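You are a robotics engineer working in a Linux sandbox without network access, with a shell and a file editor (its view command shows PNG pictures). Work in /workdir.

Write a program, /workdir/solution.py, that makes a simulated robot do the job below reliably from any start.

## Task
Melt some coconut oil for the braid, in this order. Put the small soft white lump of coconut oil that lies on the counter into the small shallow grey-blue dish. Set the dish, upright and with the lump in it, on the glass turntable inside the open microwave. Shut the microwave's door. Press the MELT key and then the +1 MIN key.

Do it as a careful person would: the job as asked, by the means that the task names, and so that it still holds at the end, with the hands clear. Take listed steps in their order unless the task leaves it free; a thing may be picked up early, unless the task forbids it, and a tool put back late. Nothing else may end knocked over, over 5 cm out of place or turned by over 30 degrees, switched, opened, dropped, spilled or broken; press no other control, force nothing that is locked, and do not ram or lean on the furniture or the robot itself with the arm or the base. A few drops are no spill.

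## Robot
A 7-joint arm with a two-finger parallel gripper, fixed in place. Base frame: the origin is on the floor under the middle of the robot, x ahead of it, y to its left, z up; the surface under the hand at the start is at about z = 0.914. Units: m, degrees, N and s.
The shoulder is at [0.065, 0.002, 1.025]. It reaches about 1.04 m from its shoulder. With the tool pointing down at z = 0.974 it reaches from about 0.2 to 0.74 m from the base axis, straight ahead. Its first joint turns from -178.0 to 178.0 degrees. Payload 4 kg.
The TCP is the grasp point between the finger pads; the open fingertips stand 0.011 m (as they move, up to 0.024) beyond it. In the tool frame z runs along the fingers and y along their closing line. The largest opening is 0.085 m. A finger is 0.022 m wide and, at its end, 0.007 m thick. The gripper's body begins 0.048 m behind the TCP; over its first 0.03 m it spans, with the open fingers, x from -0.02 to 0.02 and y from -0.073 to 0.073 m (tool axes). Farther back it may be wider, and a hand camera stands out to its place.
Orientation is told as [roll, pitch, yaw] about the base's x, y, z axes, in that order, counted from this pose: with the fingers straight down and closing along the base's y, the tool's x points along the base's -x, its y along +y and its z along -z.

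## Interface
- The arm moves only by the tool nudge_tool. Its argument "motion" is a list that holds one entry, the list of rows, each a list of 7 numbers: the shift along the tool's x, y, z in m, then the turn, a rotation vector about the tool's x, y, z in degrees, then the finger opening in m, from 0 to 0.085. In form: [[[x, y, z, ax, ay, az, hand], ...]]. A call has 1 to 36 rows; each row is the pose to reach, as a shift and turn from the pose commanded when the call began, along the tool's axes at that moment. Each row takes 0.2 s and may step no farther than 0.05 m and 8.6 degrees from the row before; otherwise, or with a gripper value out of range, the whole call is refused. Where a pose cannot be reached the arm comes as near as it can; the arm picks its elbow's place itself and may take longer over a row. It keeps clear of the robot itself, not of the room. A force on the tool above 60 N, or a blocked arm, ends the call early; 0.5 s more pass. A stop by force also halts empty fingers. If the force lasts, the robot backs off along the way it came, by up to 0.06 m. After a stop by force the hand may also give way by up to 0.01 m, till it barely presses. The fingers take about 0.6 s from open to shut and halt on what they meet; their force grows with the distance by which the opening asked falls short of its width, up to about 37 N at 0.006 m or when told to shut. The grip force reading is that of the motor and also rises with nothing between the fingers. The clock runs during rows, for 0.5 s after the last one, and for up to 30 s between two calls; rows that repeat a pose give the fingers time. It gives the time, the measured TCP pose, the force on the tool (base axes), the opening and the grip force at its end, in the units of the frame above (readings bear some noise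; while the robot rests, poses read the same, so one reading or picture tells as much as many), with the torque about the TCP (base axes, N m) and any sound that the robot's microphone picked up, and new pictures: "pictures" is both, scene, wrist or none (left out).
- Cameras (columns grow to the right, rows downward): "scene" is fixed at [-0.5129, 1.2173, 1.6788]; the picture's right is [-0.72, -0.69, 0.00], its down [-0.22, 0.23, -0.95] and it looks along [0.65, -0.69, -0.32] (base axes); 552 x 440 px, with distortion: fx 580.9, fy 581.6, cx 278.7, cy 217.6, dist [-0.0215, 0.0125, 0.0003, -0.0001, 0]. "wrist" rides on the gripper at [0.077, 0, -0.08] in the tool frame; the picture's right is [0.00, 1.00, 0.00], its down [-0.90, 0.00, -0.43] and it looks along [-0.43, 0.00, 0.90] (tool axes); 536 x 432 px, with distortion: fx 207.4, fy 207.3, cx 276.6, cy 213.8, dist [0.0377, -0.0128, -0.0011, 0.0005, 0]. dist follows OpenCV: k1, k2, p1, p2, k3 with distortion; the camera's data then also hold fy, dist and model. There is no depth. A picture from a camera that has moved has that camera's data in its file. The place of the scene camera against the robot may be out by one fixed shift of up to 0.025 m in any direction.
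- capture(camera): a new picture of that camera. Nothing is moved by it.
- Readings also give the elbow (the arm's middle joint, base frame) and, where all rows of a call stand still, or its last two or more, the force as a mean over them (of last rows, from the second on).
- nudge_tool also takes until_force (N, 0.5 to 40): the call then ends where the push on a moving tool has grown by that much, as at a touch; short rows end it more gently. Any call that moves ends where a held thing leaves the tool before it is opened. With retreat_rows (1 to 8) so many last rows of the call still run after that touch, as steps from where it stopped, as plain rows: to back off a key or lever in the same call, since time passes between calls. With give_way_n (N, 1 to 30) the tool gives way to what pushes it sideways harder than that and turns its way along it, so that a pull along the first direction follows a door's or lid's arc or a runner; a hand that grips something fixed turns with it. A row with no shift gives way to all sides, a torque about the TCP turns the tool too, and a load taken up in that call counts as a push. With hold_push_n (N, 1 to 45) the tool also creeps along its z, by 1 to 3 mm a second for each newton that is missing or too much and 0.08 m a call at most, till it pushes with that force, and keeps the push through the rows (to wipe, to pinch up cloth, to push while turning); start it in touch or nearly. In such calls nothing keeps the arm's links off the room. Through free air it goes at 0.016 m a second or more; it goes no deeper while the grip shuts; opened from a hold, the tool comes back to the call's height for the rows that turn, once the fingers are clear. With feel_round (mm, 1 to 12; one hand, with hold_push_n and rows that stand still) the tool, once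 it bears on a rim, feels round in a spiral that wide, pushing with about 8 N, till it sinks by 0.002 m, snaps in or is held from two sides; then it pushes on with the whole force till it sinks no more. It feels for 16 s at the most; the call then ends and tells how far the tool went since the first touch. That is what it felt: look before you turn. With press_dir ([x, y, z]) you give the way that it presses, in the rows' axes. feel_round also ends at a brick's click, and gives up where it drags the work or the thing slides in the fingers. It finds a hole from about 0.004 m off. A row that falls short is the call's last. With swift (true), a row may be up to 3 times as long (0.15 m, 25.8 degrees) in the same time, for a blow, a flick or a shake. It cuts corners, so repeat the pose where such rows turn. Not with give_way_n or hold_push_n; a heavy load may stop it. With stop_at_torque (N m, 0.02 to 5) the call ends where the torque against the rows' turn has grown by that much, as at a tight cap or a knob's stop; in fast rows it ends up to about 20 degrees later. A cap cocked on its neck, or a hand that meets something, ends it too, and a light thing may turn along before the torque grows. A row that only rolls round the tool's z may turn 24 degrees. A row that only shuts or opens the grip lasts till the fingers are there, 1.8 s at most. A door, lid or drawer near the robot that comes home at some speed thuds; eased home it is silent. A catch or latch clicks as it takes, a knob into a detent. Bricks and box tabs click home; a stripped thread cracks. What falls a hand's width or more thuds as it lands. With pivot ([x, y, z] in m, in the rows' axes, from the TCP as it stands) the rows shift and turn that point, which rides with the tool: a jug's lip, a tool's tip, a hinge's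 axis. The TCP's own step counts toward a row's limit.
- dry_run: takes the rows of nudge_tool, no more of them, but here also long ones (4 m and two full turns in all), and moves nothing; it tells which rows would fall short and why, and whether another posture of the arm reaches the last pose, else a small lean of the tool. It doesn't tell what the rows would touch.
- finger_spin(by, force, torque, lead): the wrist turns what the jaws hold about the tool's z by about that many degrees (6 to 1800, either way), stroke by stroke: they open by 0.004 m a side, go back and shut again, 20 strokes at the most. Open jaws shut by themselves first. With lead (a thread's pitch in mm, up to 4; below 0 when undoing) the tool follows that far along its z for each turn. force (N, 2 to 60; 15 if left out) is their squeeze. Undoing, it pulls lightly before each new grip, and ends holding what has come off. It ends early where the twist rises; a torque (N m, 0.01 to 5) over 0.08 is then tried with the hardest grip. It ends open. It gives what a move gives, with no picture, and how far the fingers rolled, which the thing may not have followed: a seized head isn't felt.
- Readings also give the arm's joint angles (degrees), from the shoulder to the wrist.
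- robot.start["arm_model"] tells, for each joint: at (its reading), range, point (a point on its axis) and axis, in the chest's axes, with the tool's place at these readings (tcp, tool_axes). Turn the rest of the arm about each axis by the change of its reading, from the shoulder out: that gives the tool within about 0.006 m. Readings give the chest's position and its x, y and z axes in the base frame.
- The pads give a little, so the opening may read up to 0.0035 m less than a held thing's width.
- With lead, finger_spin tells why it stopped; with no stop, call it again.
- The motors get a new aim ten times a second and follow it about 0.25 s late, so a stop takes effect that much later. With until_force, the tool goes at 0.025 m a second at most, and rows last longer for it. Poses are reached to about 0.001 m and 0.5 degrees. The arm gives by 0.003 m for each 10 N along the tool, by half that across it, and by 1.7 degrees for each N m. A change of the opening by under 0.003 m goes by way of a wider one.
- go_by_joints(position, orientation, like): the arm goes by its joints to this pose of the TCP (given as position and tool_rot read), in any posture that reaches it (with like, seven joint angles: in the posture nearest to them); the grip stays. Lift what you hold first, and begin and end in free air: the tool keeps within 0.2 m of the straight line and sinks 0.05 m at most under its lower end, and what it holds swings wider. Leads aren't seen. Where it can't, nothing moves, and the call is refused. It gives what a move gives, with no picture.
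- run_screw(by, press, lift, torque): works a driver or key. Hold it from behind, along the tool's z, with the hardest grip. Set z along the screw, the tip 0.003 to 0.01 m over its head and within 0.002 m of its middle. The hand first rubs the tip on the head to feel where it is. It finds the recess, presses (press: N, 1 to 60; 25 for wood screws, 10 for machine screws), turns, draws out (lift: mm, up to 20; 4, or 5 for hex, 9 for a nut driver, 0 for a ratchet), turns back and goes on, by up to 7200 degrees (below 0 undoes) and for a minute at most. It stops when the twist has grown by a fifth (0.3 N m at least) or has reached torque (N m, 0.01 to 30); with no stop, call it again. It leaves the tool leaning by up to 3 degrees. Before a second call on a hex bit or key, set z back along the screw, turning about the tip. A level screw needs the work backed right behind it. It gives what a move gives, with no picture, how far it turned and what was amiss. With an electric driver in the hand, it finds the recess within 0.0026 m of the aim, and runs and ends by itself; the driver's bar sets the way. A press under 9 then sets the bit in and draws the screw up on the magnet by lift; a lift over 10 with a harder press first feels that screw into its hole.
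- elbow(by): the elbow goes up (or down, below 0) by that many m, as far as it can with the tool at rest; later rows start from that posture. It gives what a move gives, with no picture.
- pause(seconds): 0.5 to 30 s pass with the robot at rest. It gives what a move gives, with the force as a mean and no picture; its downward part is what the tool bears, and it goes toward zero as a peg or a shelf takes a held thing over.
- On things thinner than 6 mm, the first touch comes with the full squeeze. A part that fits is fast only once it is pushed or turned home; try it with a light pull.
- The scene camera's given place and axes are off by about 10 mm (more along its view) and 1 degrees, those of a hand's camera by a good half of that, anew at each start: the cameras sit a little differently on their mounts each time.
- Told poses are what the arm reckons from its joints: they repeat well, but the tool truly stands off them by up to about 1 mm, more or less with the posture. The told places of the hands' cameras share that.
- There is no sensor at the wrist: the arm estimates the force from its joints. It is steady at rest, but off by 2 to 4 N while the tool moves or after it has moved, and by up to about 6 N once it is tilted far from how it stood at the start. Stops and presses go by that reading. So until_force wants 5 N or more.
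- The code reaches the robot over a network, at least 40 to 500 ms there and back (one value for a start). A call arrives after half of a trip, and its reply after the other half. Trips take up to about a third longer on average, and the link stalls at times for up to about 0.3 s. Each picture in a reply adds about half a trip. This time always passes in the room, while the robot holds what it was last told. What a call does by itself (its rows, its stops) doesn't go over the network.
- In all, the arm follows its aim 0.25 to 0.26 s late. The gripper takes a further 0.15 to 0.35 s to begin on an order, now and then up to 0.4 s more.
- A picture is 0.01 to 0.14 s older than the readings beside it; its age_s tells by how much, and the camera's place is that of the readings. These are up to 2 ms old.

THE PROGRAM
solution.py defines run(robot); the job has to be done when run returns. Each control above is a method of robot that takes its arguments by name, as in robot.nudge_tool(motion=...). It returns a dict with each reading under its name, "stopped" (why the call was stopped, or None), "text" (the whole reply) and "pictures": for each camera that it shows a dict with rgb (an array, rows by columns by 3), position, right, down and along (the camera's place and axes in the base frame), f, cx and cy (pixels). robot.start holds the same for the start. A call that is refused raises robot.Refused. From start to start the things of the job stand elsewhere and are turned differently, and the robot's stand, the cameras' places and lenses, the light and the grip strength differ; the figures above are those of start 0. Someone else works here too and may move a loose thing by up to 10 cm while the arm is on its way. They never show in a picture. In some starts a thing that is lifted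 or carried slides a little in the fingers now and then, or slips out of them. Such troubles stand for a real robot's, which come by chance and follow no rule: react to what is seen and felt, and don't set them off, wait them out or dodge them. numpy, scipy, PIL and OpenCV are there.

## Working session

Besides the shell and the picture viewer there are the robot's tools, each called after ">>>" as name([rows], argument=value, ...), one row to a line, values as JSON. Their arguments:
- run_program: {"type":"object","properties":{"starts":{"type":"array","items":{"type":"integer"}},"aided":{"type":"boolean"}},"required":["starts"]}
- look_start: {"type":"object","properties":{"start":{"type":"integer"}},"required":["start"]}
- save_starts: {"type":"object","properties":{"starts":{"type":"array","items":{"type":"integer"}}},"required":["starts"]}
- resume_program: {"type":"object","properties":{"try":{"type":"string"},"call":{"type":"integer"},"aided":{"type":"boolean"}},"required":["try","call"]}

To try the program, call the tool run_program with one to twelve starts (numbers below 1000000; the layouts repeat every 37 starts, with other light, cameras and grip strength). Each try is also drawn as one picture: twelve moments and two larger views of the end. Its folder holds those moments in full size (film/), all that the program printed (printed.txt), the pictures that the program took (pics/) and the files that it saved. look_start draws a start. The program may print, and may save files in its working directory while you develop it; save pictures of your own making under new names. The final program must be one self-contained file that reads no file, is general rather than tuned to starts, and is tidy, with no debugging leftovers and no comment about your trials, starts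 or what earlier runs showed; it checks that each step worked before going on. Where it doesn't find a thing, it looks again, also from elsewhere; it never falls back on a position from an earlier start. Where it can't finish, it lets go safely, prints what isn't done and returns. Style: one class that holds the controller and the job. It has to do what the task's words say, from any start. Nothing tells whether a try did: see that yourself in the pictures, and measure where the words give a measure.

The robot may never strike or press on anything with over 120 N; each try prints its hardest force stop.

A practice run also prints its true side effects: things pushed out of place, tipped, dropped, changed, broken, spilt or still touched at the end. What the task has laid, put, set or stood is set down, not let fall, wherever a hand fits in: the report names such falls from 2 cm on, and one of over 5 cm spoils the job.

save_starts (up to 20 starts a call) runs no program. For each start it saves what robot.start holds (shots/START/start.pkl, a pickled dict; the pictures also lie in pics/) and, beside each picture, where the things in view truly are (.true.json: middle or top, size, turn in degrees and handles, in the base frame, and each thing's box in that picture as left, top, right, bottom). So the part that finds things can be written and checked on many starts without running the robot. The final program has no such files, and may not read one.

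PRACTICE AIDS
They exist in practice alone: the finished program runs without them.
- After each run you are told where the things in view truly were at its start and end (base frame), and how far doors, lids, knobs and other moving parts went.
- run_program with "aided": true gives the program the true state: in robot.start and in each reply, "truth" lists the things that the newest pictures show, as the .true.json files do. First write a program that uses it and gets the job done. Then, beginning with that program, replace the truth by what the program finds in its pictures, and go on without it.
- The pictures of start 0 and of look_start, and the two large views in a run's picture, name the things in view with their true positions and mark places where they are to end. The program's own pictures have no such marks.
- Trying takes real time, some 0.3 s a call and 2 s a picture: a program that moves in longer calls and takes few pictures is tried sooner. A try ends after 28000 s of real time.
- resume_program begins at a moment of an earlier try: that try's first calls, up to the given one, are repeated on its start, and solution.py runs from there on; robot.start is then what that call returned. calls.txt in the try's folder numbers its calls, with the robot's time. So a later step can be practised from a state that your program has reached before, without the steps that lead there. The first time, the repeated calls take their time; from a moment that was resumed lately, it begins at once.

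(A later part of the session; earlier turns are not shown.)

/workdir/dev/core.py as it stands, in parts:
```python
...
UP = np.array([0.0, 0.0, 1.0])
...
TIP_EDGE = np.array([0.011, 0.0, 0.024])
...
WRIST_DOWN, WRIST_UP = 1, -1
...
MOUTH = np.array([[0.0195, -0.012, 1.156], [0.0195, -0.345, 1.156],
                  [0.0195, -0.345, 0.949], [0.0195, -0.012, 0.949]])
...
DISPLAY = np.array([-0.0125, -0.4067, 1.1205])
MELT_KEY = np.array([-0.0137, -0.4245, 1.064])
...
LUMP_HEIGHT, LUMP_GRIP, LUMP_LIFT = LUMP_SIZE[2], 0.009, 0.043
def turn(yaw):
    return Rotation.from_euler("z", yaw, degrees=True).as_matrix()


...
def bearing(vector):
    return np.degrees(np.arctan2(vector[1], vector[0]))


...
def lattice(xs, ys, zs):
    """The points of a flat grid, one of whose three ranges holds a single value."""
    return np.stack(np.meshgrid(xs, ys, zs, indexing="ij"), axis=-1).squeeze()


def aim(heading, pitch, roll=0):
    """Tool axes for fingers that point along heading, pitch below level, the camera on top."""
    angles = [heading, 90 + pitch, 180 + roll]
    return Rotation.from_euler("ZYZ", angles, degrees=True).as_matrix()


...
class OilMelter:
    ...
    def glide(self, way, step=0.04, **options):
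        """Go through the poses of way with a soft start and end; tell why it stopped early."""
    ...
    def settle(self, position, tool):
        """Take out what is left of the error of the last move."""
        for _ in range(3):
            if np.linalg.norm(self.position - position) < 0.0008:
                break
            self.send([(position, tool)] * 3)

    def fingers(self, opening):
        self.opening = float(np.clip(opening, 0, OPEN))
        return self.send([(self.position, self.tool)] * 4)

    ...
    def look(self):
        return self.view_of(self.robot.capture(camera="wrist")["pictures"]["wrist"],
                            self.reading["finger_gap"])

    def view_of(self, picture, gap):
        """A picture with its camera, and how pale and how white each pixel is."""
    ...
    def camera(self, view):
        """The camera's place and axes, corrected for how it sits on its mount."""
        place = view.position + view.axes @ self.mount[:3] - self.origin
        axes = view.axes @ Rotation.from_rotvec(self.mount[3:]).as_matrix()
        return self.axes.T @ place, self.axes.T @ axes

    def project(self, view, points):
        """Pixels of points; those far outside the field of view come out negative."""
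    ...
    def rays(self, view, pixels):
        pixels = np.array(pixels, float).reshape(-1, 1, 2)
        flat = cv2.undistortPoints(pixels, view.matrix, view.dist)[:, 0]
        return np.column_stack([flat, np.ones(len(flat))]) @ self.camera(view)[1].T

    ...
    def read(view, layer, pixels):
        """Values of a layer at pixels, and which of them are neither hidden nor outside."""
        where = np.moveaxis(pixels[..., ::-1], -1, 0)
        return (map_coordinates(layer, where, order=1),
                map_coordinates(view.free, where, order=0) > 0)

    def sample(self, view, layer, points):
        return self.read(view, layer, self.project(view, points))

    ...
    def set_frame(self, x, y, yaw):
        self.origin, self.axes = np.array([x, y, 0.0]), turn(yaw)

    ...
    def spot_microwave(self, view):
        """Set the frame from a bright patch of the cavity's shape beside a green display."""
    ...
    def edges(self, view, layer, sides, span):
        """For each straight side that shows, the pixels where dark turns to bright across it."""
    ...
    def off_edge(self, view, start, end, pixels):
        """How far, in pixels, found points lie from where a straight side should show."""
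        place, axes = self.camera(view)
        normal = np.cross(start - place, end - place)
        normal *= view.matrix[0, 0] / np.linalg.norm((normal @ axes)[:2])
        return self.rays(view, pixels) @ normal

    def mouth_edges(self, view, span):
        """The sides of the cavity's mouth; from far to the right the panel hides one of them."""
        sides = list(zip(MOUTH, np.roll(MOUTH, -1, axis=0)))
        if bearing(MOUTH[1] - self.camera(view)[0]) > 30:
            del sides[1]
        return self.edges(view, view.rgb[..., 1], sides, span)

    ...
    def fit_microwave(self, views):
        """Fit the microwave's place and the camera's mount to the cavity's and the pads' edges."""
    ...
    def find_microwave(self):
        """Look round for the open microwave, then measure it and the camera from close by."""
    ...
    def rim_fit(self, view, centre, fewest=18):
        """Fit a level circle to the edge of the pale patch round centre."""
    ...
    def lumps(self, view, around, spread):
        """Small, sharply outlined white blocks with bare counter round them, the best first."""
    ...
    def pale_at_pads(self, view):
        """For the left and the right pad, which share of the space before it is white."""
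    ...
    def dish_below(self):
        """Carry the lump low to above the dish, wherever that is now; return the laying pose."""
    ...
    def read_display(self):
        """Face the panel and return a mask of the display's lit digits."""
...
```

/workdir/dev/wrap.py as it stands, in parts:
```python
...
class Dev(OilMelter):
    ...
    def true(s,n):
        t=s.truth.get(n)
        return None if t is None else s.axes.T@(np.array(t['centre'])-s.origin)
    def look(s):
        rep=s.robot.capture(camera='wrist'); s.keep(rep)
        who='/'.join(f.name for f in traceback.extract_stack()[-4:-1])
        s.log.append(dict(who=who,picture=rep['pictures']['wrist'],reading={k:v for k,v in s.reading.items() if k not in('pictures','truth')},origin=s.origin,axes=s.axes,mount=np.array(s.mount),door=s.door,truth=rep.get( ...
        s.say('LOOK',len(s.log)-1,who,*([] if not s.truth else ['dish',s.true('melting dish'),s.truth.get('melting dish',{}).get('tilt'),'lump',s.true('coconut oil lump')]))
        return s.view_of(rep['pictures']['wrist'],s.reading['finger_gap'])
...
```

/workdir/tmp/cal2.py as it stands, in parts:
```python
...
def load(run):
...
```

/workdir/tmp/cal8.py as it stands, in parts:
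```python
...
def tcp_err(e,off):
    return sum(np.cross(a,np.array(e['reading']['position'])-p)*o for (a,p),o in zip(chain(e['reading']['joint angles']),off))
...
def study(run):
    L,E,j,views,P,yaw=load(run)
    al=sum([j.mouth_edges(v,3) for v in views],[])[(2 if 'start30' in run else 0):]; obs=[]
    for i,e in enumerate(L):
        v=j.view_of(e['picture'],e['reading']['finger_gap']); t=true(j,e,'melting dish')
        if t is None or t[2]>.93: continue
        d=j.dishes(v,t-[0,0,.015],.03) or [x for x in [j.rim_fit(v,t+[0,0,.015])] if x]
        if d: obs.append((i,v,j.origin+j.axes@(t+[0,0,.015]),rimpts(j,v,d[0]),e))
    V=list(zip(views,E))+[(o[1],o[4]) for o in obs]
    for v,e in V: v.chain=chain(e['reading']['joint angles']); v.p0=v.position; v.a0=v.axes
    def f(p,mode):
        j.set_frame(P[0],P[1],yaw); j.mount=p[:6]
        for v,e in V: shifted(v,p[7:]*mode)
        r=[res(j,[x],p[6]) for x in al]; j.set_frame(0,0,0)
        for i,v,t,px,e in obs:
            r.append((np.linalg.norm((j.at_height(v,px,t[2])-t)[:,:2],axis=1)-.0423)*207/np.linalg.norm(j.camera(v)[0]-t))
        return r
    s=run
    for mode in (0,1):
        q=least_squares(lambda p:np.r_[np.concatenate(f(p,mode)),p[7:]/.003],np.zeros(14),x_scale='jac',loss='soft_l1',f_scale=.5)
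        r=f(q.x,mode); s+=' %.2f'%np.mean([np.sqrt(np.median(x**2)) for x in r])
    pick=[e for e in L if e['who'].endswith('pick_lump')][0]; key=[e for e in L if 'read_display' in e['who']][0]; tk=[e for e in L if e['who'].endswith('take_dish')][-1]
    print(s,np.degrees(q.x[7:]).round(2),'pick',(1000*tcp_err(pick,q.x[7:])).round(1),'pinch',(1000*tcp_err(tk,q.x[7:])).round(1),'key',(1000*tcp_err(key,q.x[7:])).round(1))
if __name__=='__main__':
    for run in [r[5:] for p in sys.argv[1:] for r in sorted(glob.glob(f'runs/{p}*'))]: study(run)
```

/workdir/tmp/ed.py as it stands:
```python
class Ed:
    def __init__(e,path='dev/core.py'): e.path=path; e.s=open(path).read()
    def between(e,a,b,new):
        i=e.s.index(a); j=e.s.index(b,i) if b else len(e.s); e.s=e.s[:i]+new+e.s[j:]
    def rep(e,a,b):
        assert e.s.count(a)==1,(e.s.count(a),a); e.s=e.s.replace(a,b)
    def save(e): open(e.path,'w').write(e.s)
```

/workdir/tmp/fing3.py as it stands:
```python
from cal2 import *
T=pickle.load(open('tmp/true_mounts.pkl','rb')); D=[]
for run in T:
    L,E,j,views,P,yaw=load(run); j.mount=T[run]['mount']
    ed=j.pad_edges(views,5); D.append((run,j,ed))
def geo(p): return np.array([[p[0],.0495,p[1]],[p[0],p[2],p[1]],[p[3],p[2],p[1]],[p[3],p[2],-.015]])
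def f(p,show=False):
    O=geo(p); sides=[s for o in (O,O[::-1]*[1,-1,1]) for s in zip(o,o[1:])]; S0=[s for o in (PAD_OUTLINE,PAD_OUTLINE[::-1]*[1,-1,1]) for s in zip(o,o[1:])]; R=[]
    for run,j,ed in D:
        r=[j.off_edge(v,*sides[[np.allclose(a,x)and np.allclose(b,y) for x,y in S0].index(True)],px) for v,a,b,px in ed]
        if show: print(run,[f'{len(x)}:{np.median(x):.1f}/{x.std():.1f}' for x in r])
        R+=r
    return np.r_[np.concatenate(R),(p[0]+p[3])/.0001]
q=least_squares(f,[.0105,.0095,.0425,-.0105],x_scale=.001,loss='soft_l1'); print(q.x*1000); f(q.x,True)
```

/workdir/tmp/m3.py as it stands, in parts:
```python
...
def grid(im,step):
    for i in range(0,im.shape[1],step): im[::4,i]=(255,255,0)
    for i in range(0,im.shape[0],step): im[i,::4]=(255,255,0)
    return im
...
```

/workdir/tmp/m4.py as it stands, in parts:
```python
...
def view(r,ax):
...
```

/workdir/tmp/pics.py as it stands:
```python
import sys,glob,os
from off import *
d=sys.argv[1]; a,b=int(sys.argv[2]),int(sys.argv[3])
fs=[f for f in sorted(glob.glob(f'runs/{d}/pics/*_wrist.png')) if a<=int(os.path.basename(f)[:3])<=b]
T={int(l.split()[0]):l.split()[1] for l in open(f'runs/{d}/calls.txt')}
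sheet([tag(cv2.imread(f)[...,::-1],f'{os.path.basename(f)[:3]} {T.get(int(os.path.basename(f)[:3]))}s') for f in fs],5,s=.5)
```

```bash
cd /workdir && cat > tmp/p4.py <<'EOF'
from ed import Ed
e=Ed()
e.rep('def edges(self, view, layer, sides, span):','def edges(self, view, layer, contrast, sides, span):')
e.rep('rise[-1] - rise[0] > 0.35 * layer.max():','rise[-1] - rise[0] > contrast:')
e.rep('self.edges(view, view.rgb[..., 1], sides, span)','self.edges(view, view.rgb[..., 1], 90, sides, span)')
e.rep('''        self.set_frame(0, 0, 0)
        return self.edges(hand, np.mean([view.rgb[..., 0] for view in views], axis=0), sides, span)
''','''        warmth = np.mean([view.rgb @ WARM for view in views], axis=0)
        self.set_frame(0, 0, 0)
        return self.edges(hand, warmth, 40, sides, span)
''')
e.rep('PAD_WEIGHT = 2\n','PAD_WEIGHT = 2\nWARM = np.array([1, 0, -0.5])\n')
e.save()
EOF
python3 tmp/p4.py && cat >> tmp/fing3.py <<'EOF'
EOF
sed -i 's/^T=pickle/core.WARM=np.array(eval(sys.argv[1]))\nT=pickle/; s/; f(q.x,True)/; print("rms",q.fun.std(),len(q.fun)); len(sys.argv)>2 and f(q.x,True)/' tmp/fing3.py; for w in "[1,0,0]" "[1,0,-.5]" "[1,0,-1]"; do python3 tmp/fing3.py $w; done; python3 tmp/fing3.py "[1,0,-1]" 1
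```

```text
[  8.255   11.2453  42.8406 -10.7075]
rms 1.274310473542829 2981
[  8.4169  11.3838  42.8973 -10.8031]
rms 0.8287107573753179 3003
[  8.5693  11.4958  42.9306 -10.849 ]
rms 0.698992972627644 3120
[  8.5693  11.4958  42.9306 -10.849 ]
rms 0.698992972627644 3120
023_start202 ['24:-0.8/0.2', '24:0.2/0.3', '24:0.4/0.0', '24:0.0/0.1', '24:-0.1/0.2', '24:-0.1/0.1']
023_start206 ['24:0.9/0.2', '24:0.1/0.5', '24:-0.6/0.1', '24:-0.2/0.1', '24:-0.1/0.3', '24:0.4/0.1']
021_start106 ['24:0.3/0.2', '24:0.7/0.4', '24:0.3/0.1', '24:-0.8/0.1', '24:-0.1/0.4', '24:0.8/0.0']
021_start114 ['24:-0.1/0.0', '24:0.2/0.2', '16:0.2/0.1', '24:-0.3/0.1', '24:-0.2/0.3', '24:0.1/0.0']
021_start115 ['24:-0.2/0.0', '24:-0.1/0.4', '24:-0.3/0.2', '24:0.4/0.1', '24:0.9/0.3', '24:0.3/0.1']
021_start118 ['24:-0.1/0.1', '24:0.1/0.2', '24:0.4/0.1', '24:-0.7/0.1', '24:-0.8/0.2', '24:-0.0/0.1']
021_start119 ['24:-0.9/0.1', '24:-0.1/0.3', '24:0.3/0.1', '24:0.5/0.1', '24:0.1/0.2', '24:-0.9/0.1']
021_start120 ['24:-0.5/0.1', '24:-0.0/0.1', '24:0.1/0.1', '24:-0.5/0.1', '24:-0.6/0.2', '24:-0.0/0.1']
021_start122 ['24:0.4/0.1', '24:1.1/0.3', '24:0.7/0.2', '24:-0.8/0.1', '24:-0.2/0.3', '24:0.9/0.0']
021_start123 ['24:0.1/0.1', '24:-0.6/0.3', '24:-0.8/0.2', '24:0.7/0.1', '24:1.0/0.2', '24:0.1/0.1']
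019_start11 ['24:0.7/0.2', '24:0.4/0.2', '24:-0.0/0.1', '24:-0.6/0.1', '24:-0.0/0.3', '24:1.1/0.1']
019_start12 ['24:-1.0/0.0', '24:-0.3/0.2', '24:0.3/0.1', '24:0.4/0.1', '24:-0.4/0.2', '24:-1.1/0.1']
019_start16 ['22:-0.9/0.1', '24:-0.1/0.1', '24:0.5/0.2', '24:-0.1/0.1', '24:-0.4/0.2', '24:-0.5/0.1']
019_start21 ['20:0.1/0.1', '24:0.1/0.2', '24:-0.1/0.1', '24:0.3/0.1', '24:0.4/0.2', '24:0.2/0.0']
019_start27 ['24:-1.2/0.1', '24:0.2/0.2', '24:0.8/0.2', '24:-0.2/0.1', '24:-0.5/0.2', '24:-0.7/0.0']
019_start30 ['13:-1.3/0.2', '24:-0.4/0.2', '24:1.1/0.1', '24:0.4/0.1', '24:-1.0/0.0']
019_start32 ['24:-0.0/0.1', '24:0.3/0.3', '24:0.2/0.1', '24:0.0/0.1', '24:0.0/0.2', '24:-0.1/0.1']
019_start35 ['24:0.6/0.1', '24:0.7/0.3', '24:0.1/0.1', '24:-0.7/0.1', '24:-0.2/0.3', '24:0.7/0.1']
019_start4 ['24:0.1/0.2', '24:0.9/0.3', '24:0.5/0.2', '24:-0.7/0.1', '24:-0.1/0.4', '24:0.5/0.1']
019_start5 ['24:0.0/0.1', '24:0.8/0.4', '24:0.2/0.1', '24:-0.4/0.1', '24:0.4/0.4', '24:1.2/0.1']
019_start8 ['24:0.1/0.1', '24:0.2/0.2', '24:0.1/0.1', '24:-0.2/0.1', '24:-0.1/0.2', '24:0.1/0.2']
019_start9 ['24:-0.9/0.1', '24:-0.0/0.3', '24:0.2/0.2', '24:-1.1/0.2', '24:-0.8/0.3', '24:0.2/0.1']
```

```bash
cd /workdir && cat > tmp/p5.py <<'EOF'
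from ed import Ed
e=Ed()
e.between('PAD_OUTLINE =','WRIST_DOWN, WRIST_UP','''PAD_OUTLINE = np.array([[0.0086, 0.0495, 0.0115], [0.0086, 0.0429, 0.0115],
                        [-0.0108, 0.0429, 0.0115], [-0.0108, 0.0429, -0.015]])
''')
e.rep('WARM = np.array([1, 0, -0.5])\n','')
e.rep('view.rgb @ WARM for view','view.rgb[..., 0] - view.rgb[..., 2] for view')
e.save()
EOF
python3 tmp/p5.py; cat > tmp/cal10.py <<'EOF'
from cal8 import *
T=pickle.load(open('tmp/true_mounts.pkl','rb'))
def calibrate(E):
    j=job(); views=[j.view_of(e['picture'],e['reading']['finger_gap']) for e in E]
    assert j.spot_microwave(views[0]); ok=[]
    for n in range(1,5): ok.append(int(j.fit_microwave(views[:n])))
    return j,views,ok
def evaluate(run,verbose):
    L,E,j0,_,P,yaw=load(run); t=T[run]; j,views,ok=calibrate(E); j.door=80
    def hand(e,x): return 1000*(x+j.axes.T@tcp_err(e,t['off']))
    key=[e for e in L if 'read_display' in e['who']][0]
    k=hand(key,j.axes.T@(j.origin+j.axes@MELT_KEY-P-turn(yaw)@MELT_KEY))
    e=[e for e in L if e['who'].endswith('pick_lump')][0]; c=[x for x in L[:[id(x) for x in L].index(id(e))]][-1]
    j.dish=true(j,c,'melting dish')-[0,0,.015]; tl=true(j,c,'coconut oil lump'); lu=j.lumps(j.view_of(c['picture'],.0853),tl,.03)[0]
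    l=hand(e,lu.place-tl+[0,0,.008])[:2]
    e=[e for e in L if e['who'].endswith('take_dish')][0]; td=true(j,e,'melting dish')
    d=j.rim_fit(j.view_of(e['picture'],.0205),td+[0,0,.015]); dd=hand(e,d.place-td)[:2]
    if verbose: print(run,ok,((j.mount-t['mount'])*S).round(1),'key',k.round(1),'lump',l.round(1),'dish',dd.round(1),round(1000*d.radius,1))
    return np.r_[k,l,dd,1000*(d.radius-.0423)]
if __name__=='__main__':
  for w in eval(sys.argv[1]):
    core.PAD_WEIGHT=w; R=np.array([evaluate(r,len(sys.argv)>2) for r in T]); print(w,'mean',R.mean(0).round(2),'rms',np.sqrt((R**2).mean(0)).round(2),'max',np.abs(R).max(0).round(1))
EOF
python3 tmp/cal10.py "[0,1,4]"; python3 tmp/cal10.py "[2]" 1
```

```text
0 mean [ 0.07  0.75 -0.6   0.03  0.23  0.08  0.29  0.82] rms [0.94 1.52 0.79 0.94 1.58 1.86 0.8  1.02] max [2.4 6.2 1.8 3.1 6.7 7.6 1.5 3.1]
1 mean [ 0.19  0.77 -0.6  -0.25  0.23  0.47  0.36  0.69] rms [0.93 1.3  0.79 0.42 0.48 0.91 0.59 0.76] max [2.5 5.  1.8 1.  1.  2.9 1.3 1.5]
4 mean [-1.0252e+09 -1.5452e+08 -6.0000e-01 -2.8000e-01  2.5000e-01  5.1000e-01  3.3000e-01  6.7000e-01] rms [4.8087e+09 7.2476e+08 7.9000e-01 4.5000e-01 4.6000e-01 9.2000e-01 5.8000e-01 7.4000e-01] max [2.2555e+10 3.3994e+09 1.8000e+00 1.1000e+00 1.0000e+00 3.0000e+00 1.2000e+00 1.5000e+00]
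023_start202 [1, 1, 1, 1] [ 0.2 -0.3 -0.2  0.  -0.1 -0.1] key [-0.8  1.1 -0.6] lump [-1.   0.8] dish [ 0.2 -0. ] 43.0
023_start206 [1, 1, 1, 1] [ 0.5  1.1 -0.1  0.4 -0.2  0.2] key [ 0.3  5.  -1.8] lump [0.3 0.4] dish [3.  0.5] 43.6
021_start106 [1, 1, 1, 1] [ 0.2  0.3 -0.1  0.  -0.  -0.1] key [ 1.   0.4 -0.8] lump [-0.6 -0.2] dish [0.8 0. ] 42.6
021_start114 [1, 1, 1, 1] [ 0.3  0.1  0.1  0.  -0.1 -0. ] key [-0.4  0.  -0.1] lump [-0.1  0.5] dish [-0.3  0.2] 43.3
021_start115 [1, 1, 1, 1] [-0.6  0.  -0.3  0.1  0.1 -0.2] key [-0.4  0.7 -0.5] lump [-0.4  0.1] dish [0.8 0.6] 43.2
021_start118 [1, 1, 1, 1] [ 0.3  0.2  0.6  0.1 -0.  -0. ] key [-0.2  1.1 -1.1] lump [-0.3 -0.1] dish [0.9 0.8] 43.0
021_start119 [0, 0, 0, 0] [ 0.2  0.  -0.3  0.3 -0.1  0.1] key [ 6.5505e+08  4.9486e+08 -1.0000e+00] lump [0.5 0.6] dish [ 2.4 -0.9] 43.1
021_start120 [1, 1, 1, 1] [ 0.  -0.   0.6  0.   0.  -0.1] key [ 0.8  0.8 -1.2] lump [-0.   0.3] dish [1.1 1.1] 43.0
021_start122 [1, 1, 1, 1] [ 0.4  0.2 -0.4 -0.  -0.1 -0.1] key [-0.8  0.8 -0.6] lump [0.3 0.9] dish [-0.1  0.1] 43.0
021_start123 [1, 1, 1, 1] [-0.5  0.1 -0.2  0.1  0.   0. ] key [ 0.4  0.6 -0.5] lump [-0.9  0.7] dish [0.  0.6] 43.8
019_start11 [1, 1, 1, 1] [ 0.1  0.5  0.   0.  -0.  -0.1] key [ 0.2  0.4 -0.7] lump [-0.2  0.4] dish [-0.4  0.1] 43.1
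019_start12 [1, 1, 1, 1] [ 0.1 -0.5  0.3 -0.  -0.   0. ] key [-0.4  0.2  0.2] lump [-0.5  0.7] dish [-0.1  0.4] 43.0
019_start16 [1, 1, 1, 1] [ 0.1 -0.3  0.2 -0.  -0.  -0.1] key [ 0.7 -0.1 -0.3] lump [ 0. -0.] dish [0.7 0.2] 42.7
019_start21 [1, 1, 1, 1] [-0.1  0.  -0.3  0.   0.  -0. ] key [ 0.7  0.3 -0.4] lump [-0.4  0.1] dish [-0.   0.7] 43.1
019_start27 [1, 1, 1, 1] [ 0.2 -0.5  0.1  0.  -0.  -0.1] key [ 1.4  0.2 -0.7] lump [-0.1  0.3] dish [1.  0.6] 43.0
019_start30 [0, 1, 1, 1] [-0.6 -0.7  0.5 -0.1  0.1 -0. ] key [ 0.2 -0.  -0.2] lump [-0.1  0.1] dish [0.3 0.7] 42.6
019_start32 [1, 1, 1, 1] [ 0.4 -0.  -0.3  0.  -0.1  0.1] key [-0.1  0.5 -0.4] lump [-0.1 -0. ] dish [0.5 0.4] 42.7
019_start35 [1, 1, 1, 1] [ 0.3  0.4  0.   0.  -0.  -0. ] key [ 2.5  0.3 -1.3] lump [ 0.1 -0.6] dish [ 0.7 -0.5] 42.7
019_start4 [1, 1, 1, 1] [ 0.3  0.2 -0.4  0.1 -0.  -0.1] key [0.  0.5 0.1] lump [-0.6 -0.2] dish [-0.6 -0.6] 42.8
019_start5 [1, 1, 1, 1] [-0.2  0.2 -0.4 -0.   0.1 -0.3] key [ 0.6  0.7 -0.7] lump [-0.7  0. ] dish [-0.2 -0.1] 42.9
019_start8 [1, 1, 1, 1] [ 0.4  0.1  0.   0.1 -0.1  0. ] key [-2.  -0.3  0.5] lump [-0.1 -0.3] dish [-0.3  0. ] 42.7
019_start9 [1, 1, 1, 1] [ 0.1  0.2  0.6  0.1 -0.  -0.3] key [ 0.8  1.3 -1.1] lump [-0.5  1. ] dish [1. 1.] 42.9
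2 mean [29775222.46 22493702.57       -0.6        -0.23        0.25        0.51        0.26        0.69] rms [1.3966e+08 1.0550e+08 7.9000e-01 4.5000e-01 4.9000e-01 1.0000e+00 5.6000e-01 7.5000e-01] max [6.5505e+08 4.9486e+08 1.8000e+00 1.0000e+00 1.0000e+00 3.0000e+00 1.1000e+00 1.5000e+00]
```

```bash
cd /workdir && cat > tmp/cal11.py <<'EOF'
from cal10 import *
for run in ('021_start119','019_start30'):
    L,E,j0,_,P,yaw=load(run)
    j=job(); v=j.view_of(E[0]['picture'],.0853); j.spot_microwave(v); print(run,j.origin-P,bearing(j.axes[:,0])-yaw)
    old=j.mouth_edges
    def me(v,span):
        r=old(v,span); print(span,j.origin-P,j.mount*S,[(a[1:].tolist(),len(p),round(float(np.median(j.off_edge(v,a,b,p))),1)) for v,a,b,p in r]); return r
    j.mouth_edges=me; oldp=j.pad_edges
    def pe(v,span):
        r=oldp(v,span); print('  pads',[(len(p),round(float(np.median(j.off_edge(v,a,b,p))),1)) for v,a,b,p in r]); return r
    j.pad_edges=pe
    print(j.fit_microwave([v]))
for run in T:
    L,E,j0,_,P,yaw=load(run); j=j0; j.mount=T[run]['mount']; j.set_frame(P[0],P[1],yaw); v=j.view_of(E[0]['picture'],.0853)
    b=bearing(MOUTH[1]-j.camera(v)[0])
    if b>30:
        a,c=np.array([[-.014,-.365,1.156],[-.014,-.365,.949]]); r=j.edges(v,v.rgb[...,1],90,[(a,c),(MOUTH[1],MOUTH[2])],8)
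        print(run,round(b),[np.median(j.off_edge(*x)).round(1) for x in r])
EOF
python3 tmp/cal11.py
```

```text
021_start119 [ 0.0062 -0.0005  0.    ] -0.45567538465003743
20 [ 0.0062 -0.0005  0.    ] [0. 0. 0. 0. 0. 0.] [([-0.012, 1.156], 24, -0.2), ([-0.345, 0.949], 24, -0.8), ([-0.012, 0.949], 24, -1.1)]
  pads [(24, 2.1), (24, 9.6), (24, -2.1)]
8 [0.0959 0.1006 0.    ] [ 32.5068 -17.6284 -89.1105   0.362   -1.7885   0.9696] [([-0.012, 1.156], 24, -6.0), ([-0.345, 0.949], 24, -6.0), ([-0.012, 0.949], 24, -5.9)]
  pads [(24, -2.2), (24, 1.9), (24, 1.5), (24, -0.4)]
3 [0.0351 0.175  0.    ] [ 52.3554 -21.1683 -75.976    0.0178  -8.6939  -0.4083] []
  pads [(9, 1.7), (24, 0.5), (24, -0.1), (24, -0.6)]
False
019_start30 [ 0.008  -0.0123  0.    ] -2.0934323778601964
20 [ 0.008  -0.0123  0.    ] [0. 0. 0. 0. 0. 0.] [([-0.012, 1.156], 24, 1.9), ([-0.345, 0.949], 24, -0.2), ([-0.012, 0.949], 24, -0.8)]
  pads [(24, 17.4), (24, 18.2), (24, -9.8)]
8 [0.1117 0.0267 0.    ] [ 10.7815 -19.2343 -71.0221   1.2008  -0.6014  -0.0918] [([-0.012, 1.156], 24, -3.0), ([-0.345, 0.949], 24, -3.0), ([-0.012, 0.949], 24, -2.7)]
  pads [(24, 5.7), (17, 6.5), (24, -0.6), (24, 0.3), (24, 9.8)]
3 [ 0.0239 -0.052   0.    ] [-21.3096 -19.6354 -79.8669  -0.446    8.0906  -3.9888] [([-0.012, 1.156], 24, 0.3), ([-0.345, 0.949], 24, 0.5), ([-0.012, 0.949], 24, 0.3)]
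  pads [(11, -3.7), (20, -1.9), (24, 1.1), (24, -1.8), (24, 0.5)]
False
021_start115 33 [np.float64(-1.5), np.float64(-0.7)]
021_start118 32 [np.float64(-0.9), np.float64(-0.4)]
021_start119 36 [np.float64(-2.3), np.float64(-0.9)]
021_start122 37 [np.float64(-2.1), np.float64(0.2)]
019_start11 38 [np.float64(-2.7), np.float64(-0.4)]
019_start30 49 [np.float64(-2.2), np.float64(3.1)]
019_start4 32 [np.float64(-0.7), np.float64(-0.2)]
019_start8 37 [np.float64(-1.6), np.float64(-0.1)]
```

```bash
cd /workdir && cp dev/final_022.py dev/core.py && cat > tmp/p6.py <<'EOF'
from ed import Ed
e=Ed()
e.rep('''WRIST_DOWN, WRIST_UP = 1, -1
''','''PAD_EDGES = np.array([  # three edges of an open pad: both ends, and the way out across the edge
    [(0.0086, 0.044, 0.0115), (0.0086, 0.049, 0.0115), (0.8, 0, 0.6)],
    [(0.006, 0.0429, 0.0115), (-0.007, 0.0429, 0.0115), (0, -1, 0)],
    [(-0.0108, 0.0429, 0.007), (-0.0108, 0.0429, -0.012), (0, -1, 0)]])
WRIST_DOWN, WRIST_UP = 1, -1
''')
e.rep('''    def project(self, view, points):
        """Pixels of points; those far outside the field of view come out negative."""
        place, axes = self.camera(view)
        seen = (np.asarray(points) - place) @ axes
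        x, y''','''    def project(self, view, points):
        place, axes = self.camera(view)
        return self.through_lens(view, (np.asarray(points) - place) @ axes)

    @staticmethod
    def through_lens(view, seen):
        """Pixels of points in the camera's axes; those far out of view come out negative."""
        x, y''')
e.rep('''    def view_pose(self, place, target, roll=0):''','''    def pads_shift(self, views):
        """How far the open pads show from their told place: their outline parts grey from wood."""
        warmth = np.mean([view.rgb[..., 0] - view.rgb[..., 2] for view in views], axis=0)
        first, last, out = np.concatenate([PAD_EDGES, PAD_EDGES * [1, -1, 1]]).transpose(1, 0, 2)
        edge, out = (np.linspace(first, last, 6) - self.lens) @ self.lens_axes, out @ self.lens_axes
        shift = np.zeros(3)
        for step, count, gap in ((0.0015, 14, 0.0012), (0.0004, 6, 0.0007), (0.0001, 6, 0.0007)):
            shifts = shift + step * np.array(list(product(range(-count, count + 1), repeat=3)))
            outer, inner = (
                self.read(views[0], warmth, self.through_lens(views[0], shifts[:, None, None] + side))[0]
                for side in (edge + gap * out, edge - gap * out))
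            shift = shifts[(outer - inner).sum(axis=(1, 2)).argmax()]
        return shift

    def view_pose(self, place, target, roll=0):''')
e.rep('''        edges = []
        for start, end in zip(MOUTH, np.roll(MOUTH, -1, axis=0)):
''','''        sides, edges = list(zip(MOUTH, np.roll(MOUTH, -1, axis=0))), []
        if bearing(MOUTH[1] - self.camera(view)[0]) > 38:
            del sides[1]  # The key panel stands before it.
        for start, end in sides:
''')
e.between('''    def fit_microwave(self, views):''','''    def find_microwave(self):''','''    def fit_microwave(self, views):
        """Fit the microwave's place and the camera's mount to the pads and the cavity's edges."""
        def misfit(values):
            twist, bloom = values[3:6], values[6]
            self.set_frame(*values[:3])
            self.mount = np.r_[pads - Rotation.from_rotvec(twist).apply(pads + shift), twist]
            errors = [(values - guess) / [0.05, 0.05, 5, 0.01, 0.01, 0.01, 0.5]]
            for view, start, end, pixels in edges:
                place, axes = self.camera(view)
                normal = np.cross(start - place, end - place)
                normal *= view.matrix[0, 0] / np.linalg.norm((normal @ axes)[:2])
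                errors.append(self.rays(view, pixels) @ normal - bloom)
            return np.concatenate(errors)

        pads = (PAD_EDGES[:, :2].mean(axis=(0, 1)) * [1, 0, 1] - self.lens) @ self.lens_axes
        shift = self.pads_shift(views)
        values = guess = np.r_[self.origin[:2], bearing(self.axes[:, 0]), np.zeros(4)]
        for span, scale in ((20, 3.0), (8, 1.0), (3, 0.7)):
            edges = [edge for view in views for edge in self.mouth_edges(view, span)]
            values = least_squares(misfit, values, loss="soft_l1", f_scale=scale, x_scale="jac").x
            errors = np.abs(misfit(values))
        return len(edges) >= 3 * len(views) and np.median(errors) < 1.2

''')
e.save()
EOF
python3 tmp/p6.py; cat > tmp/pads1.py <<'EOF'
from cal2 import *
import time
T=pickle.load(open('tmp/true_mounts.pkl','rb')); R=[]; worst=[]
for run in T:
    L,E,j,views,P,yaw=load(run); m=T[run]['mount']
    pads=(PAD_EDGES[:,:2].mean(axis=(0,1))*[1,0,1]-j.lens)@j.lens_axes
    want=Rotation.from_rotvec(m[3:]).inv().apply(pads-m[:3])-pads
    t=time.time(); s=j.pads_shift(views); t=time.time()-t; R.append(1000*(s-want))
    print(run,(1000*want).round(1),R[-1].round(1),'single',[round(1000*float(np.linalg.norm(j.pads_shift(views[:n])-s)),1) for n in (1,2,3)],round(t,2))
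R=np.array(R); print(R.mean(0),R.std(0))
EOF
python3 tmp/pads1.py
```

```text
023_start202 [ 3.8  2.6 -0.2] [-0.   0.3 -0. ] single [0.5, 0.1, 0.0] 0.32
023_start206 [ 3.5 -1.5 -7.3] [-0.2 -0.3 -0.4] single [0.3, 0.1, 0.0] 0.23
021_start106 [  5.4   3.1 -13.3] [-0.4 -0.3  0.1] single [0.0, 0.0, 0.0] 0.29
021_start114 [-3.   1.6 -3.2] [-0.2  0.1 -0.2] single [0.1, 0.1, 0.1] 0.23
021_start115 [-1.1  5.  -9.1] [ 0.3 -0.   0.4] single [0.2, 0.1, 0.0] 0.23
021_start118 [-5.2  2.4  8.8] [-0.2  0.  -0.7] single [0.2, 0.0, 0.0] 0.24
021_start119 [ 1.3  3.9 -8.8] [-0.2  0.5 -0.1] single [7.8, 0.1, 0.1] 0.29
021_start120 [-1.5  1.8  5.9] [-0.2  0.  -0.6] single [0.3, 0.1, 0.3] 0.24
021_start122 [ 0.5  3.7 -0.9] [-0.4 -0.2  0.3] single [0.1, 0.1, 0.0] 0.3
021_start123 [-2.2  0.9  7.6] [0.3 0.  0.2] single [0.1, 0.2, 0.2] 0.24
019_start11 [1.3 0.5 8.8] [-0.2 -0.5 -0.1] single [0.3, 0.2, 0.1] 0.28
019_start12 [-7.7 -0.9 -7.7] [ 0.   0.6 -0.3] single [0.1, 0.1, 0.1] 0.25
019_start16 [ 0.2 -2.8 -7.1] [-0.2  0.2 -0.2] single [0.2, 0.1, 0.1] 0.28
019_start21 [ 1.3 -2.4  0.6] [ 0.  -0.2  0.2] single [0.2, 0.1, 0.2] 0.24
019_start27 [4.1 5.  3.6] [-0.1  0.4 -0.3] single [0.1, 0.2, 0.0] 0.3
019_start30 [7.2 0.7 9.1] [ 0.6  0.6 -0.8] single [0.2, 0.3, 0.0] 0.26
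019_start32 [-0.6  2.3  9.9] [-0.2 -0.1  0.1] single [0.1, 0.3, 0.2] 0.24
019_start35 [2.9 4.2 5.8] [-0.2 -0.3 -0. ] single [0.3, 0.2, 0.0] 0.24
019_start4 [4.8 5.9 2.7] [-0.4 -0.1  0.3] single [0.4, 0.2, 0.2] 0.23
019_start5 [  7.3   5.5 -11.4] [-0.1 -0.2  0.3] single [0.0, 0.2, 0.0] 0.23
019_start8 [-2.2  4.3  5.5] [-0.2 -0.1 -0.1] single [3.1, 0.1, 0.2] 0.26
019_start9 [ 2.8  6.5 -1.3] [-0.3 -0.2 -0.9] single [0.5, 0.1, 0.1] 0.2
[-0.1051 -0.0001 -0.1249] [0.2379 0.3046 0.3632]
```

```bash
cd /workdir && python3 tmp/cal10.py "[2]" 1 | cut -c1-150
```

```text
023_start202 [1, 1, 1, 1] [ 0.3 -0.2  0.   0.  -0.1  0. ] key [-1.6  1.3 -0.6] lump [-0.9  0.7] dish [0.3 0.1] 43.1
023_start206 [1, 1, 1, 1] [ 0.2  1.2  0.1  0.5 -0.1 -0.2] key [ 1.5  4.8 -1.8] lump [-0.2  0.4] dish [ 2.8 -0.1] 43.4
021_start106 [1, 1, 1, 1] [ 0.5  0.3 -0.1  0.  -0.1  0. ] key [ 0.5  0.6 -0.8] lump [-0.3 -0.2] dish [0.8 0. ] 42.7
021_start114 [1, 1, 1, 1] [ 0.4 -0.   0.1  0.  -0.1 -0. ] key [-0.5  0.1 -0.1] lump [0.  0.5] dish [-0.5  0.2] 43.5
021_start115 [1, 1, 1, 1] [-0.6  0.1 -0.4  0.1  0.1 -0.1] key [ 0.4  0.5 -0.5] lump [-0.3  0.1] dish [0.8 0.7] 43.3
021_start118 [1, 1, 1, 1] [ 0.1  0.1  0.7  0.1 -0.  -0.1] key [ 0.6  0.9 -1.1] lump [-0.6 -0.2] dish [0.9 0.7] 43.0
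021_start119 [1, 1, 1, 1] [ 0.2 -0.5  0.1  0.  -0.1 -0.1] key [ 1.3  2.  -1. ] lump [-0.3  0.1] dish [1.5 1. ] 42.8
021_start120 [1, 1, 1, 1] [ 0.2  0.   0.6  0.  -0.  -0.1] key [ 0.4  1.  -1.2] lump [0.1 0.3] dish [1.1 1.1] 43.0
021_start122 [1, 1, 1, 1] [ 0.6  0.2 -0.3 -0.  -0.1 -0. ] key [-0.8  0.8 -0.6] lump [0.5 1. ] dish [0.  0.1] 43.0
021_start123 [1, 1, 1, 1] [-0.3  0.1 -0.3  0.  -0.   0. ] key [ 0.3  0.7 -0.5] lump [-0.7  0.7] dish [-0.   0.5] 43.7
019_start11 [1, 1, 1, 1] [ 0.3  0.6  0.   0.  -0.1  0.1] key [-1.2  0.8 -0.7] lump [0.1 0.5] dish [-0.3  0.2] 43.1
019_start12 [1, 1, 1, 1] [ 0.1 -0.6  0.3 -0.  -0.   0. ] key [-0.5  0.3  0.2] lump [-0.5  0.7] dish [0.  0.4] 43.0
019_start16 [1, 1, 1, 1] [ 0.3 -0.1  0.2  0.  -0.1 -0. ] key [ 0.2  0.  -0.3] lump [ 0.2 -0.1] dish [0.6 0.3] 42.7
019_start21 [1, 1, 1, 1] [-0.   0.3 -0.2  0.  -0.   0. ] key [ 0.5  0.4 -0.4] lump [-0.3 -0. ] dish [-0.2  0.7] 43.1
019_start27 [1, 1, 1, 1] [ 0.1 -0.3  0.2  0.  -0.  -0.1] key [ 1.3  0.2 -0.7] lump [-0.1  0.2] dish [1.  0.7] 42.9
019_start30 [1, 1, 1, 1] [-0.7 -0.8  0.8 -0.1  0.1  0. ] key [-0.1  0.1 -0.2] lump [-0.1  0. ] dish [0.4 0.7] 42.5
019_start32 [1, 1, 1, 1] [ 0.4  0.2 -0.2  0.1 -0.1  0.1] key [-0.   0.5 -0.4] lump [-0.1 -0.2] dish [0.4 0.3] 42.7
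019_start35 [1, 1, 1, 1] [ 0.3  0.3  0.   0.  -0.   0. ] key [ 2.2  0.4 -1.3] lump [ 0.1 -0.5] dish [ 0.8 -0.5] 42.7
019_start4 [1, 1, 1, 1] [ 0.4  0.2 -0.3  0.1 -0.  -0.1] key [0.6 0.4 0.1] lump [-0.6 -0.2] dish [-0.5 -0.6] 42.7
019_start5 [1, 1, 1, 1] [ 0.1  0.2 -0.3 -0.  -0.  -0.1] key [-0.4  1.  -0.7] lump [-0.3  0. ] dish [-0.1 -0.1] 43.0
019_start8 [1, 1, 1, 1] [ 0.5  0.3  0.1  0.1 -0.1  0. ] key [-1.3 -0.5  0.5] lump [-0.1 -0.4] dish [-0.3 -0. ] 42.7
019_start9 [1, 1, 1, 1] [ 0.4  0.5  0.9  0.1 -0.1 -0.2] key [ 0.3  1.4 -1.1] lump [-0.2  0.8] dish [0.9 0.9] 42.9
2 mean [ 0.17  0.8  -0.6  -0.21  0.18  0.47  0.34  0.68] rms [0.93 1.29 0.79 0.38 0.45 0.89 0.56 0.74] max [2.2 4.8 1.8 0.9 1.  2.8 1.1 1.4]
```

```bash
cd /workdir && cat > tmp/disp.py <<'EOF'
from cal10 import *
R=[]
for run in T:
    L,E,j0,_,P,yaw=load(run); t=T[run]; j,views,ok=calibrate(E)
    D=[e for e in L if 'read_display' in e['who']]; out=[]
    k=1000*(j.axes.T@(j.origin+j.axes@MELT_KEY-P-turn(yaw)@MELT_KEY+tcp_err(D[0],t['off'])))
    for e in (D[0],D[2]):
        view=j.view_of(e['picture'],0)
        pts=lattice([0],np.arange(-.032,.032,.00025),np.arange(-.017,.017,.00025))
        red,green=(j.sample(view,view.rgb[...,c],DISPLAY+pts)[0] for c in (0,1))
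        lit=(green>(np.percentile(green,97)+np.median(green))/2)&(green>red)
        b=np.percentile(pts[lit],[2,98],axis=0); out.append(1000*b.mean(0)[1:]); size=1000*(b[1]-b[0])[1:]
    R.append(np.r_[out[0]+k[1:],out[1]+k[1:]]); print(run,k.round(1),out[0].round(1),out[1].round(1),size.round(1),lit.mean().round(2))
R=np.array(R); print(R.mean(0),R.std(0),np.abs(R-R.mean(0)).max(0))
EOF
python3 tmp/disp.py
```

```text
023_start202 [-1.6  1.3 -0.6] [-1.5  0.3] [-1.2  0.4] [36.  13.3] 0.13
023_start206 [ 1.5  4.8 -1.8] [-5.5  1.8] [-5.2  1.8] [37.  13.5] 0.13
021_start106 [ 0.5  0.6 -0.8] [-0.5  0.6] [-0.7  0.4] [36.5 13.3] 0.12
021_start114 [-0.5  0.1 -0.1] [0.  0.3] [0.  0.4] [36.5 13.3] 0.12
021_start115 [ 0.4  0.5 -0.5] [-0.1  0.4] [-0.1  0.6] [36.8 13.3] 0.13
021_start118 [ 0.6  0.9 -1.1] [-0.1  0.3] [-0.4  0.3] [36.8 13.5] 0.14
021_start119 [ 1.3  2.  -1. ] [-1.   0.6] [-1.   0.5] [37.  13.5] 0.13
021_start120 [ 0.4  1.  -1.2] [-0.1  0.4] [-0.1  0.5] [36.8 13.5] 0.14
021_start122 [-0.8  0.8 -0.6] [-0.1  0.5] [0.  0.1] [36.5 13.3] 0.13
021_start123 [ 0.3  0.7 -0.5] [-0.2  0.3] [-0.2  0. ] [37.  13.5] 0.15
019_start11 [-1.2  0.8 -0.7] [-0.2  0.6] [-0.2  0.9] [36.5 13.3] 0.13
019_start12 [-0.5  0.3  0.2] [-0.1 -0.2] [-0.1 -0.5] [36.3 13. ] 0.13
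019_start16 [ 0.2  0.  -0.3] [0.  0.3] [0.  0.1] [36.5 13.3] 0.13
019_start21 [ 0.5  0.4 -0.4] [-0.1 -0.1] [-0.4 -0.4] [36.8 13.8] 0.13
019_start27 [ 1.3  0.2 -0.7] [0.  0.1] [0.1 0.3] [36.8 13.5] 0.13
019_start30 [-0.1  0.1 -0.2] [-0.4  0.3] [-0.4  0.5] [36.3 13. ] 0.12
019_start32 [-0.   0.5 -0.4] [0.  0.1] [0. 0.] [36.5 13. ] 0.13
019_start35 [ 2.2  0.4 -1.3] [-1.   0.8] [-1.2  1. ] [37.  13.5] 0.12
019_start4 [0.6 0.4 0.1] [-0.2  0.1] [-0.4 -0.1] [36.8 13.3] 0.13
019_start5 [-0.4  1.  -0.7] [-0.6  0.4] [-0.7  0.8] [36.5 13. ] 0.12
019_start8 [-1.3 -0.5  0.5] [ 0.5 -0.6] [ 0.4 -0.9] [36.3 13.3] 0.13
019_start9 [ 0.3  1.4 -1.1] [-0.5  0.4] [-0.5  0. ] [36.5 13.5] 0.13
[ 0.2499 -0.2711  0.224  -0.3052] [0.4395 0.2992 0.45   0.3634] [0.9562 0.625  1.058  0.7525]
```

```bash
cd /workdir && cat > tmp/p7.py <<'EOF'
from ed import Ed
e=Ed()
e.between('''        if self.glide([(grasp, tool)], step=0.008, until_force=6):
            return False
        self.settle(grasp, tool)
        for squeeze''','''    def dish_below(self):''','''        for squeeze in (0.0022, 0.004, 0.0058):
            if self.glide([(grasp, tool)], step=0.008, until_force=6):
                return False
            self.settle(grasp, tool)
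            self.fingers(width - squeeze)
            if self.reading["grip_force"] > 0.7:
                self.rest_height = grasp[2]
                slipped = self.glide([(grasp + LUMP_LIFT * UP, tool)], step=0.012)
                return not slipped and self.pale_at_pads(self.look()).min() > 0.5
            self.fingers(width + 0.008)
            grasp, self.overhang = grasp - 0.0015 * UP, self.overhang - 0.0015
        return False

''')
e.rep('''"""Face the panel and return a mask of the display's lit digits."""''','''"""Face the panel; return a mask of the lit digits, and how far off their place they are."""''')
e.rep('''        points = DISPLAY + lattice([0], np.arange(-0.032, 0.032, 0.00025),
                                   np.arange(-0.017, 0.017, 0.00025))
        red, green = (self.sample(view, view.rgb[..., colour], points)[0] for colour in (0, 1))
''','''        grid = lattice([0], np.arange(-0.032, 0.032, 0.00025), np.arange(-0.017, 0.017, 0.00025))
        red, green = (self.sample(view, view.rgb[..., hue], DISPLAY + grid)[0] for hue in (0, 1))
''')
e.rep('''        return lit

''','''        low, high = np.percentile(grid[lit], [2, 98], axis=0)
        return lit, (low + high) / 2 * (np.abs(high - low - DIGITS).max() < 0.003)

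''')
e.rep('''        before, tool = self.read_display(), aim(0, 30)
        touch = key - tool @ TIP_EDGE
''','''        before, offset = self.read_display()
        tool = aim(0, 30)
        touch = key + offset - tool @ TIP_EDGE
''')
e.rep('''(before != self.read_display()).astype''','''(before != self.read_display()[0]).astype''')
e.rep('''DISPLAY = np.array([-0.0125, -0.4067, 1.1205])
''','''DISPLAY, DIGITS = np.array([-0.0125, -0.4067, 1.1205]), np.array([0, 0.0366, 0.0133])
''')
e.rep('''            outer, inner = (
                self.read(views[0], warmth, self.through_lens(views[0], shifts[:, None, None] + side))[0]
                for side in (edge + gap * out, edge - gap * out))
''','''            pixels = self.through_lens(
                views[0], shifts[:, None, None] + [[edge + gap * out], [edge - gap * out]])
            outer, inner = self.read(views[0], warmth, pixels)[0]
''')
e.save()
EOF
python3 tmp/p7.py; awk 'length>100{print FILENAME": "FNR": "length": "$0}' dev/core.py; python3 tmp/pads1.py | tail -3; python3 tmp/pics.py 022_start202 12 70
```

```text
019_start8 [-2.2  4.3  5.5] [-0.2 -0.1 -0.1] single [3.1, 0.1, 0.2] 0.23
019_start9 [ 2.8  6.5 -1.3] [-0.3 -0.2 -0.9] single [0.5, 0.1, 0.1] 0.27
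[-0.1051 -0.0001 -0.1249] [0.2379 0.3046 0.3632]
```

View /workdir/tmp/a.png

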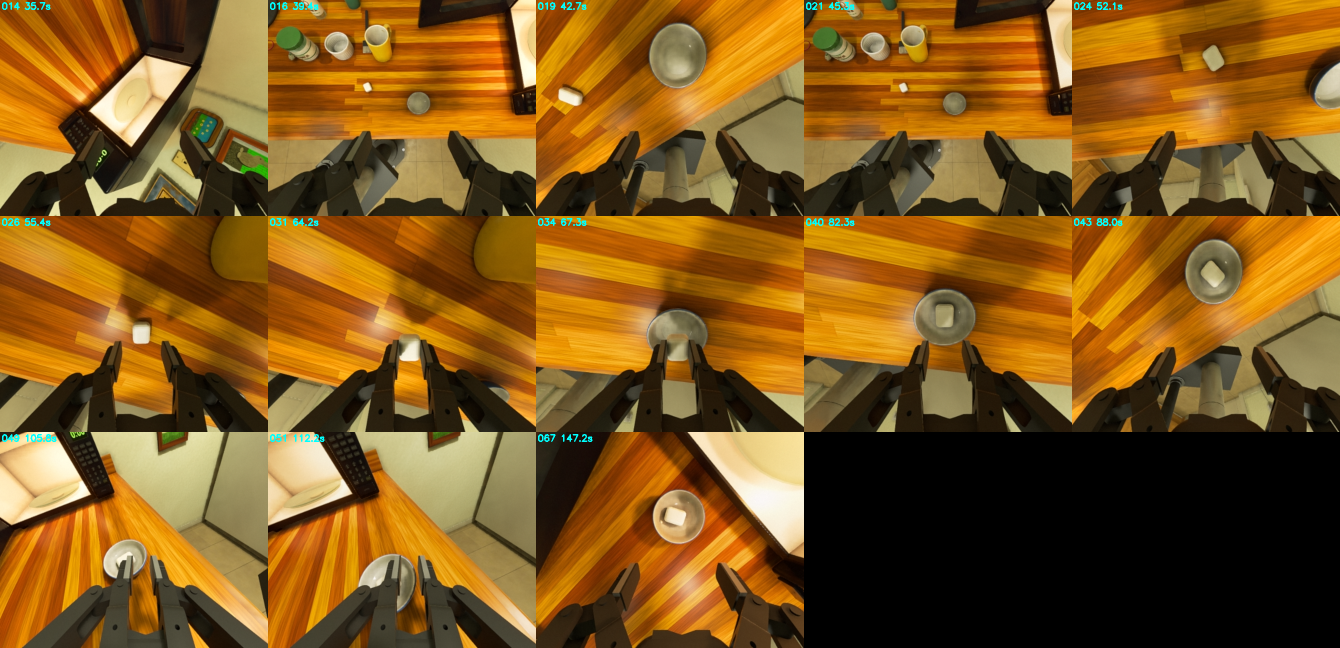

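```bash
cd /workdir && cat dev/core.py dev/wrap.py > solution.py
```

```text
(no output)
```

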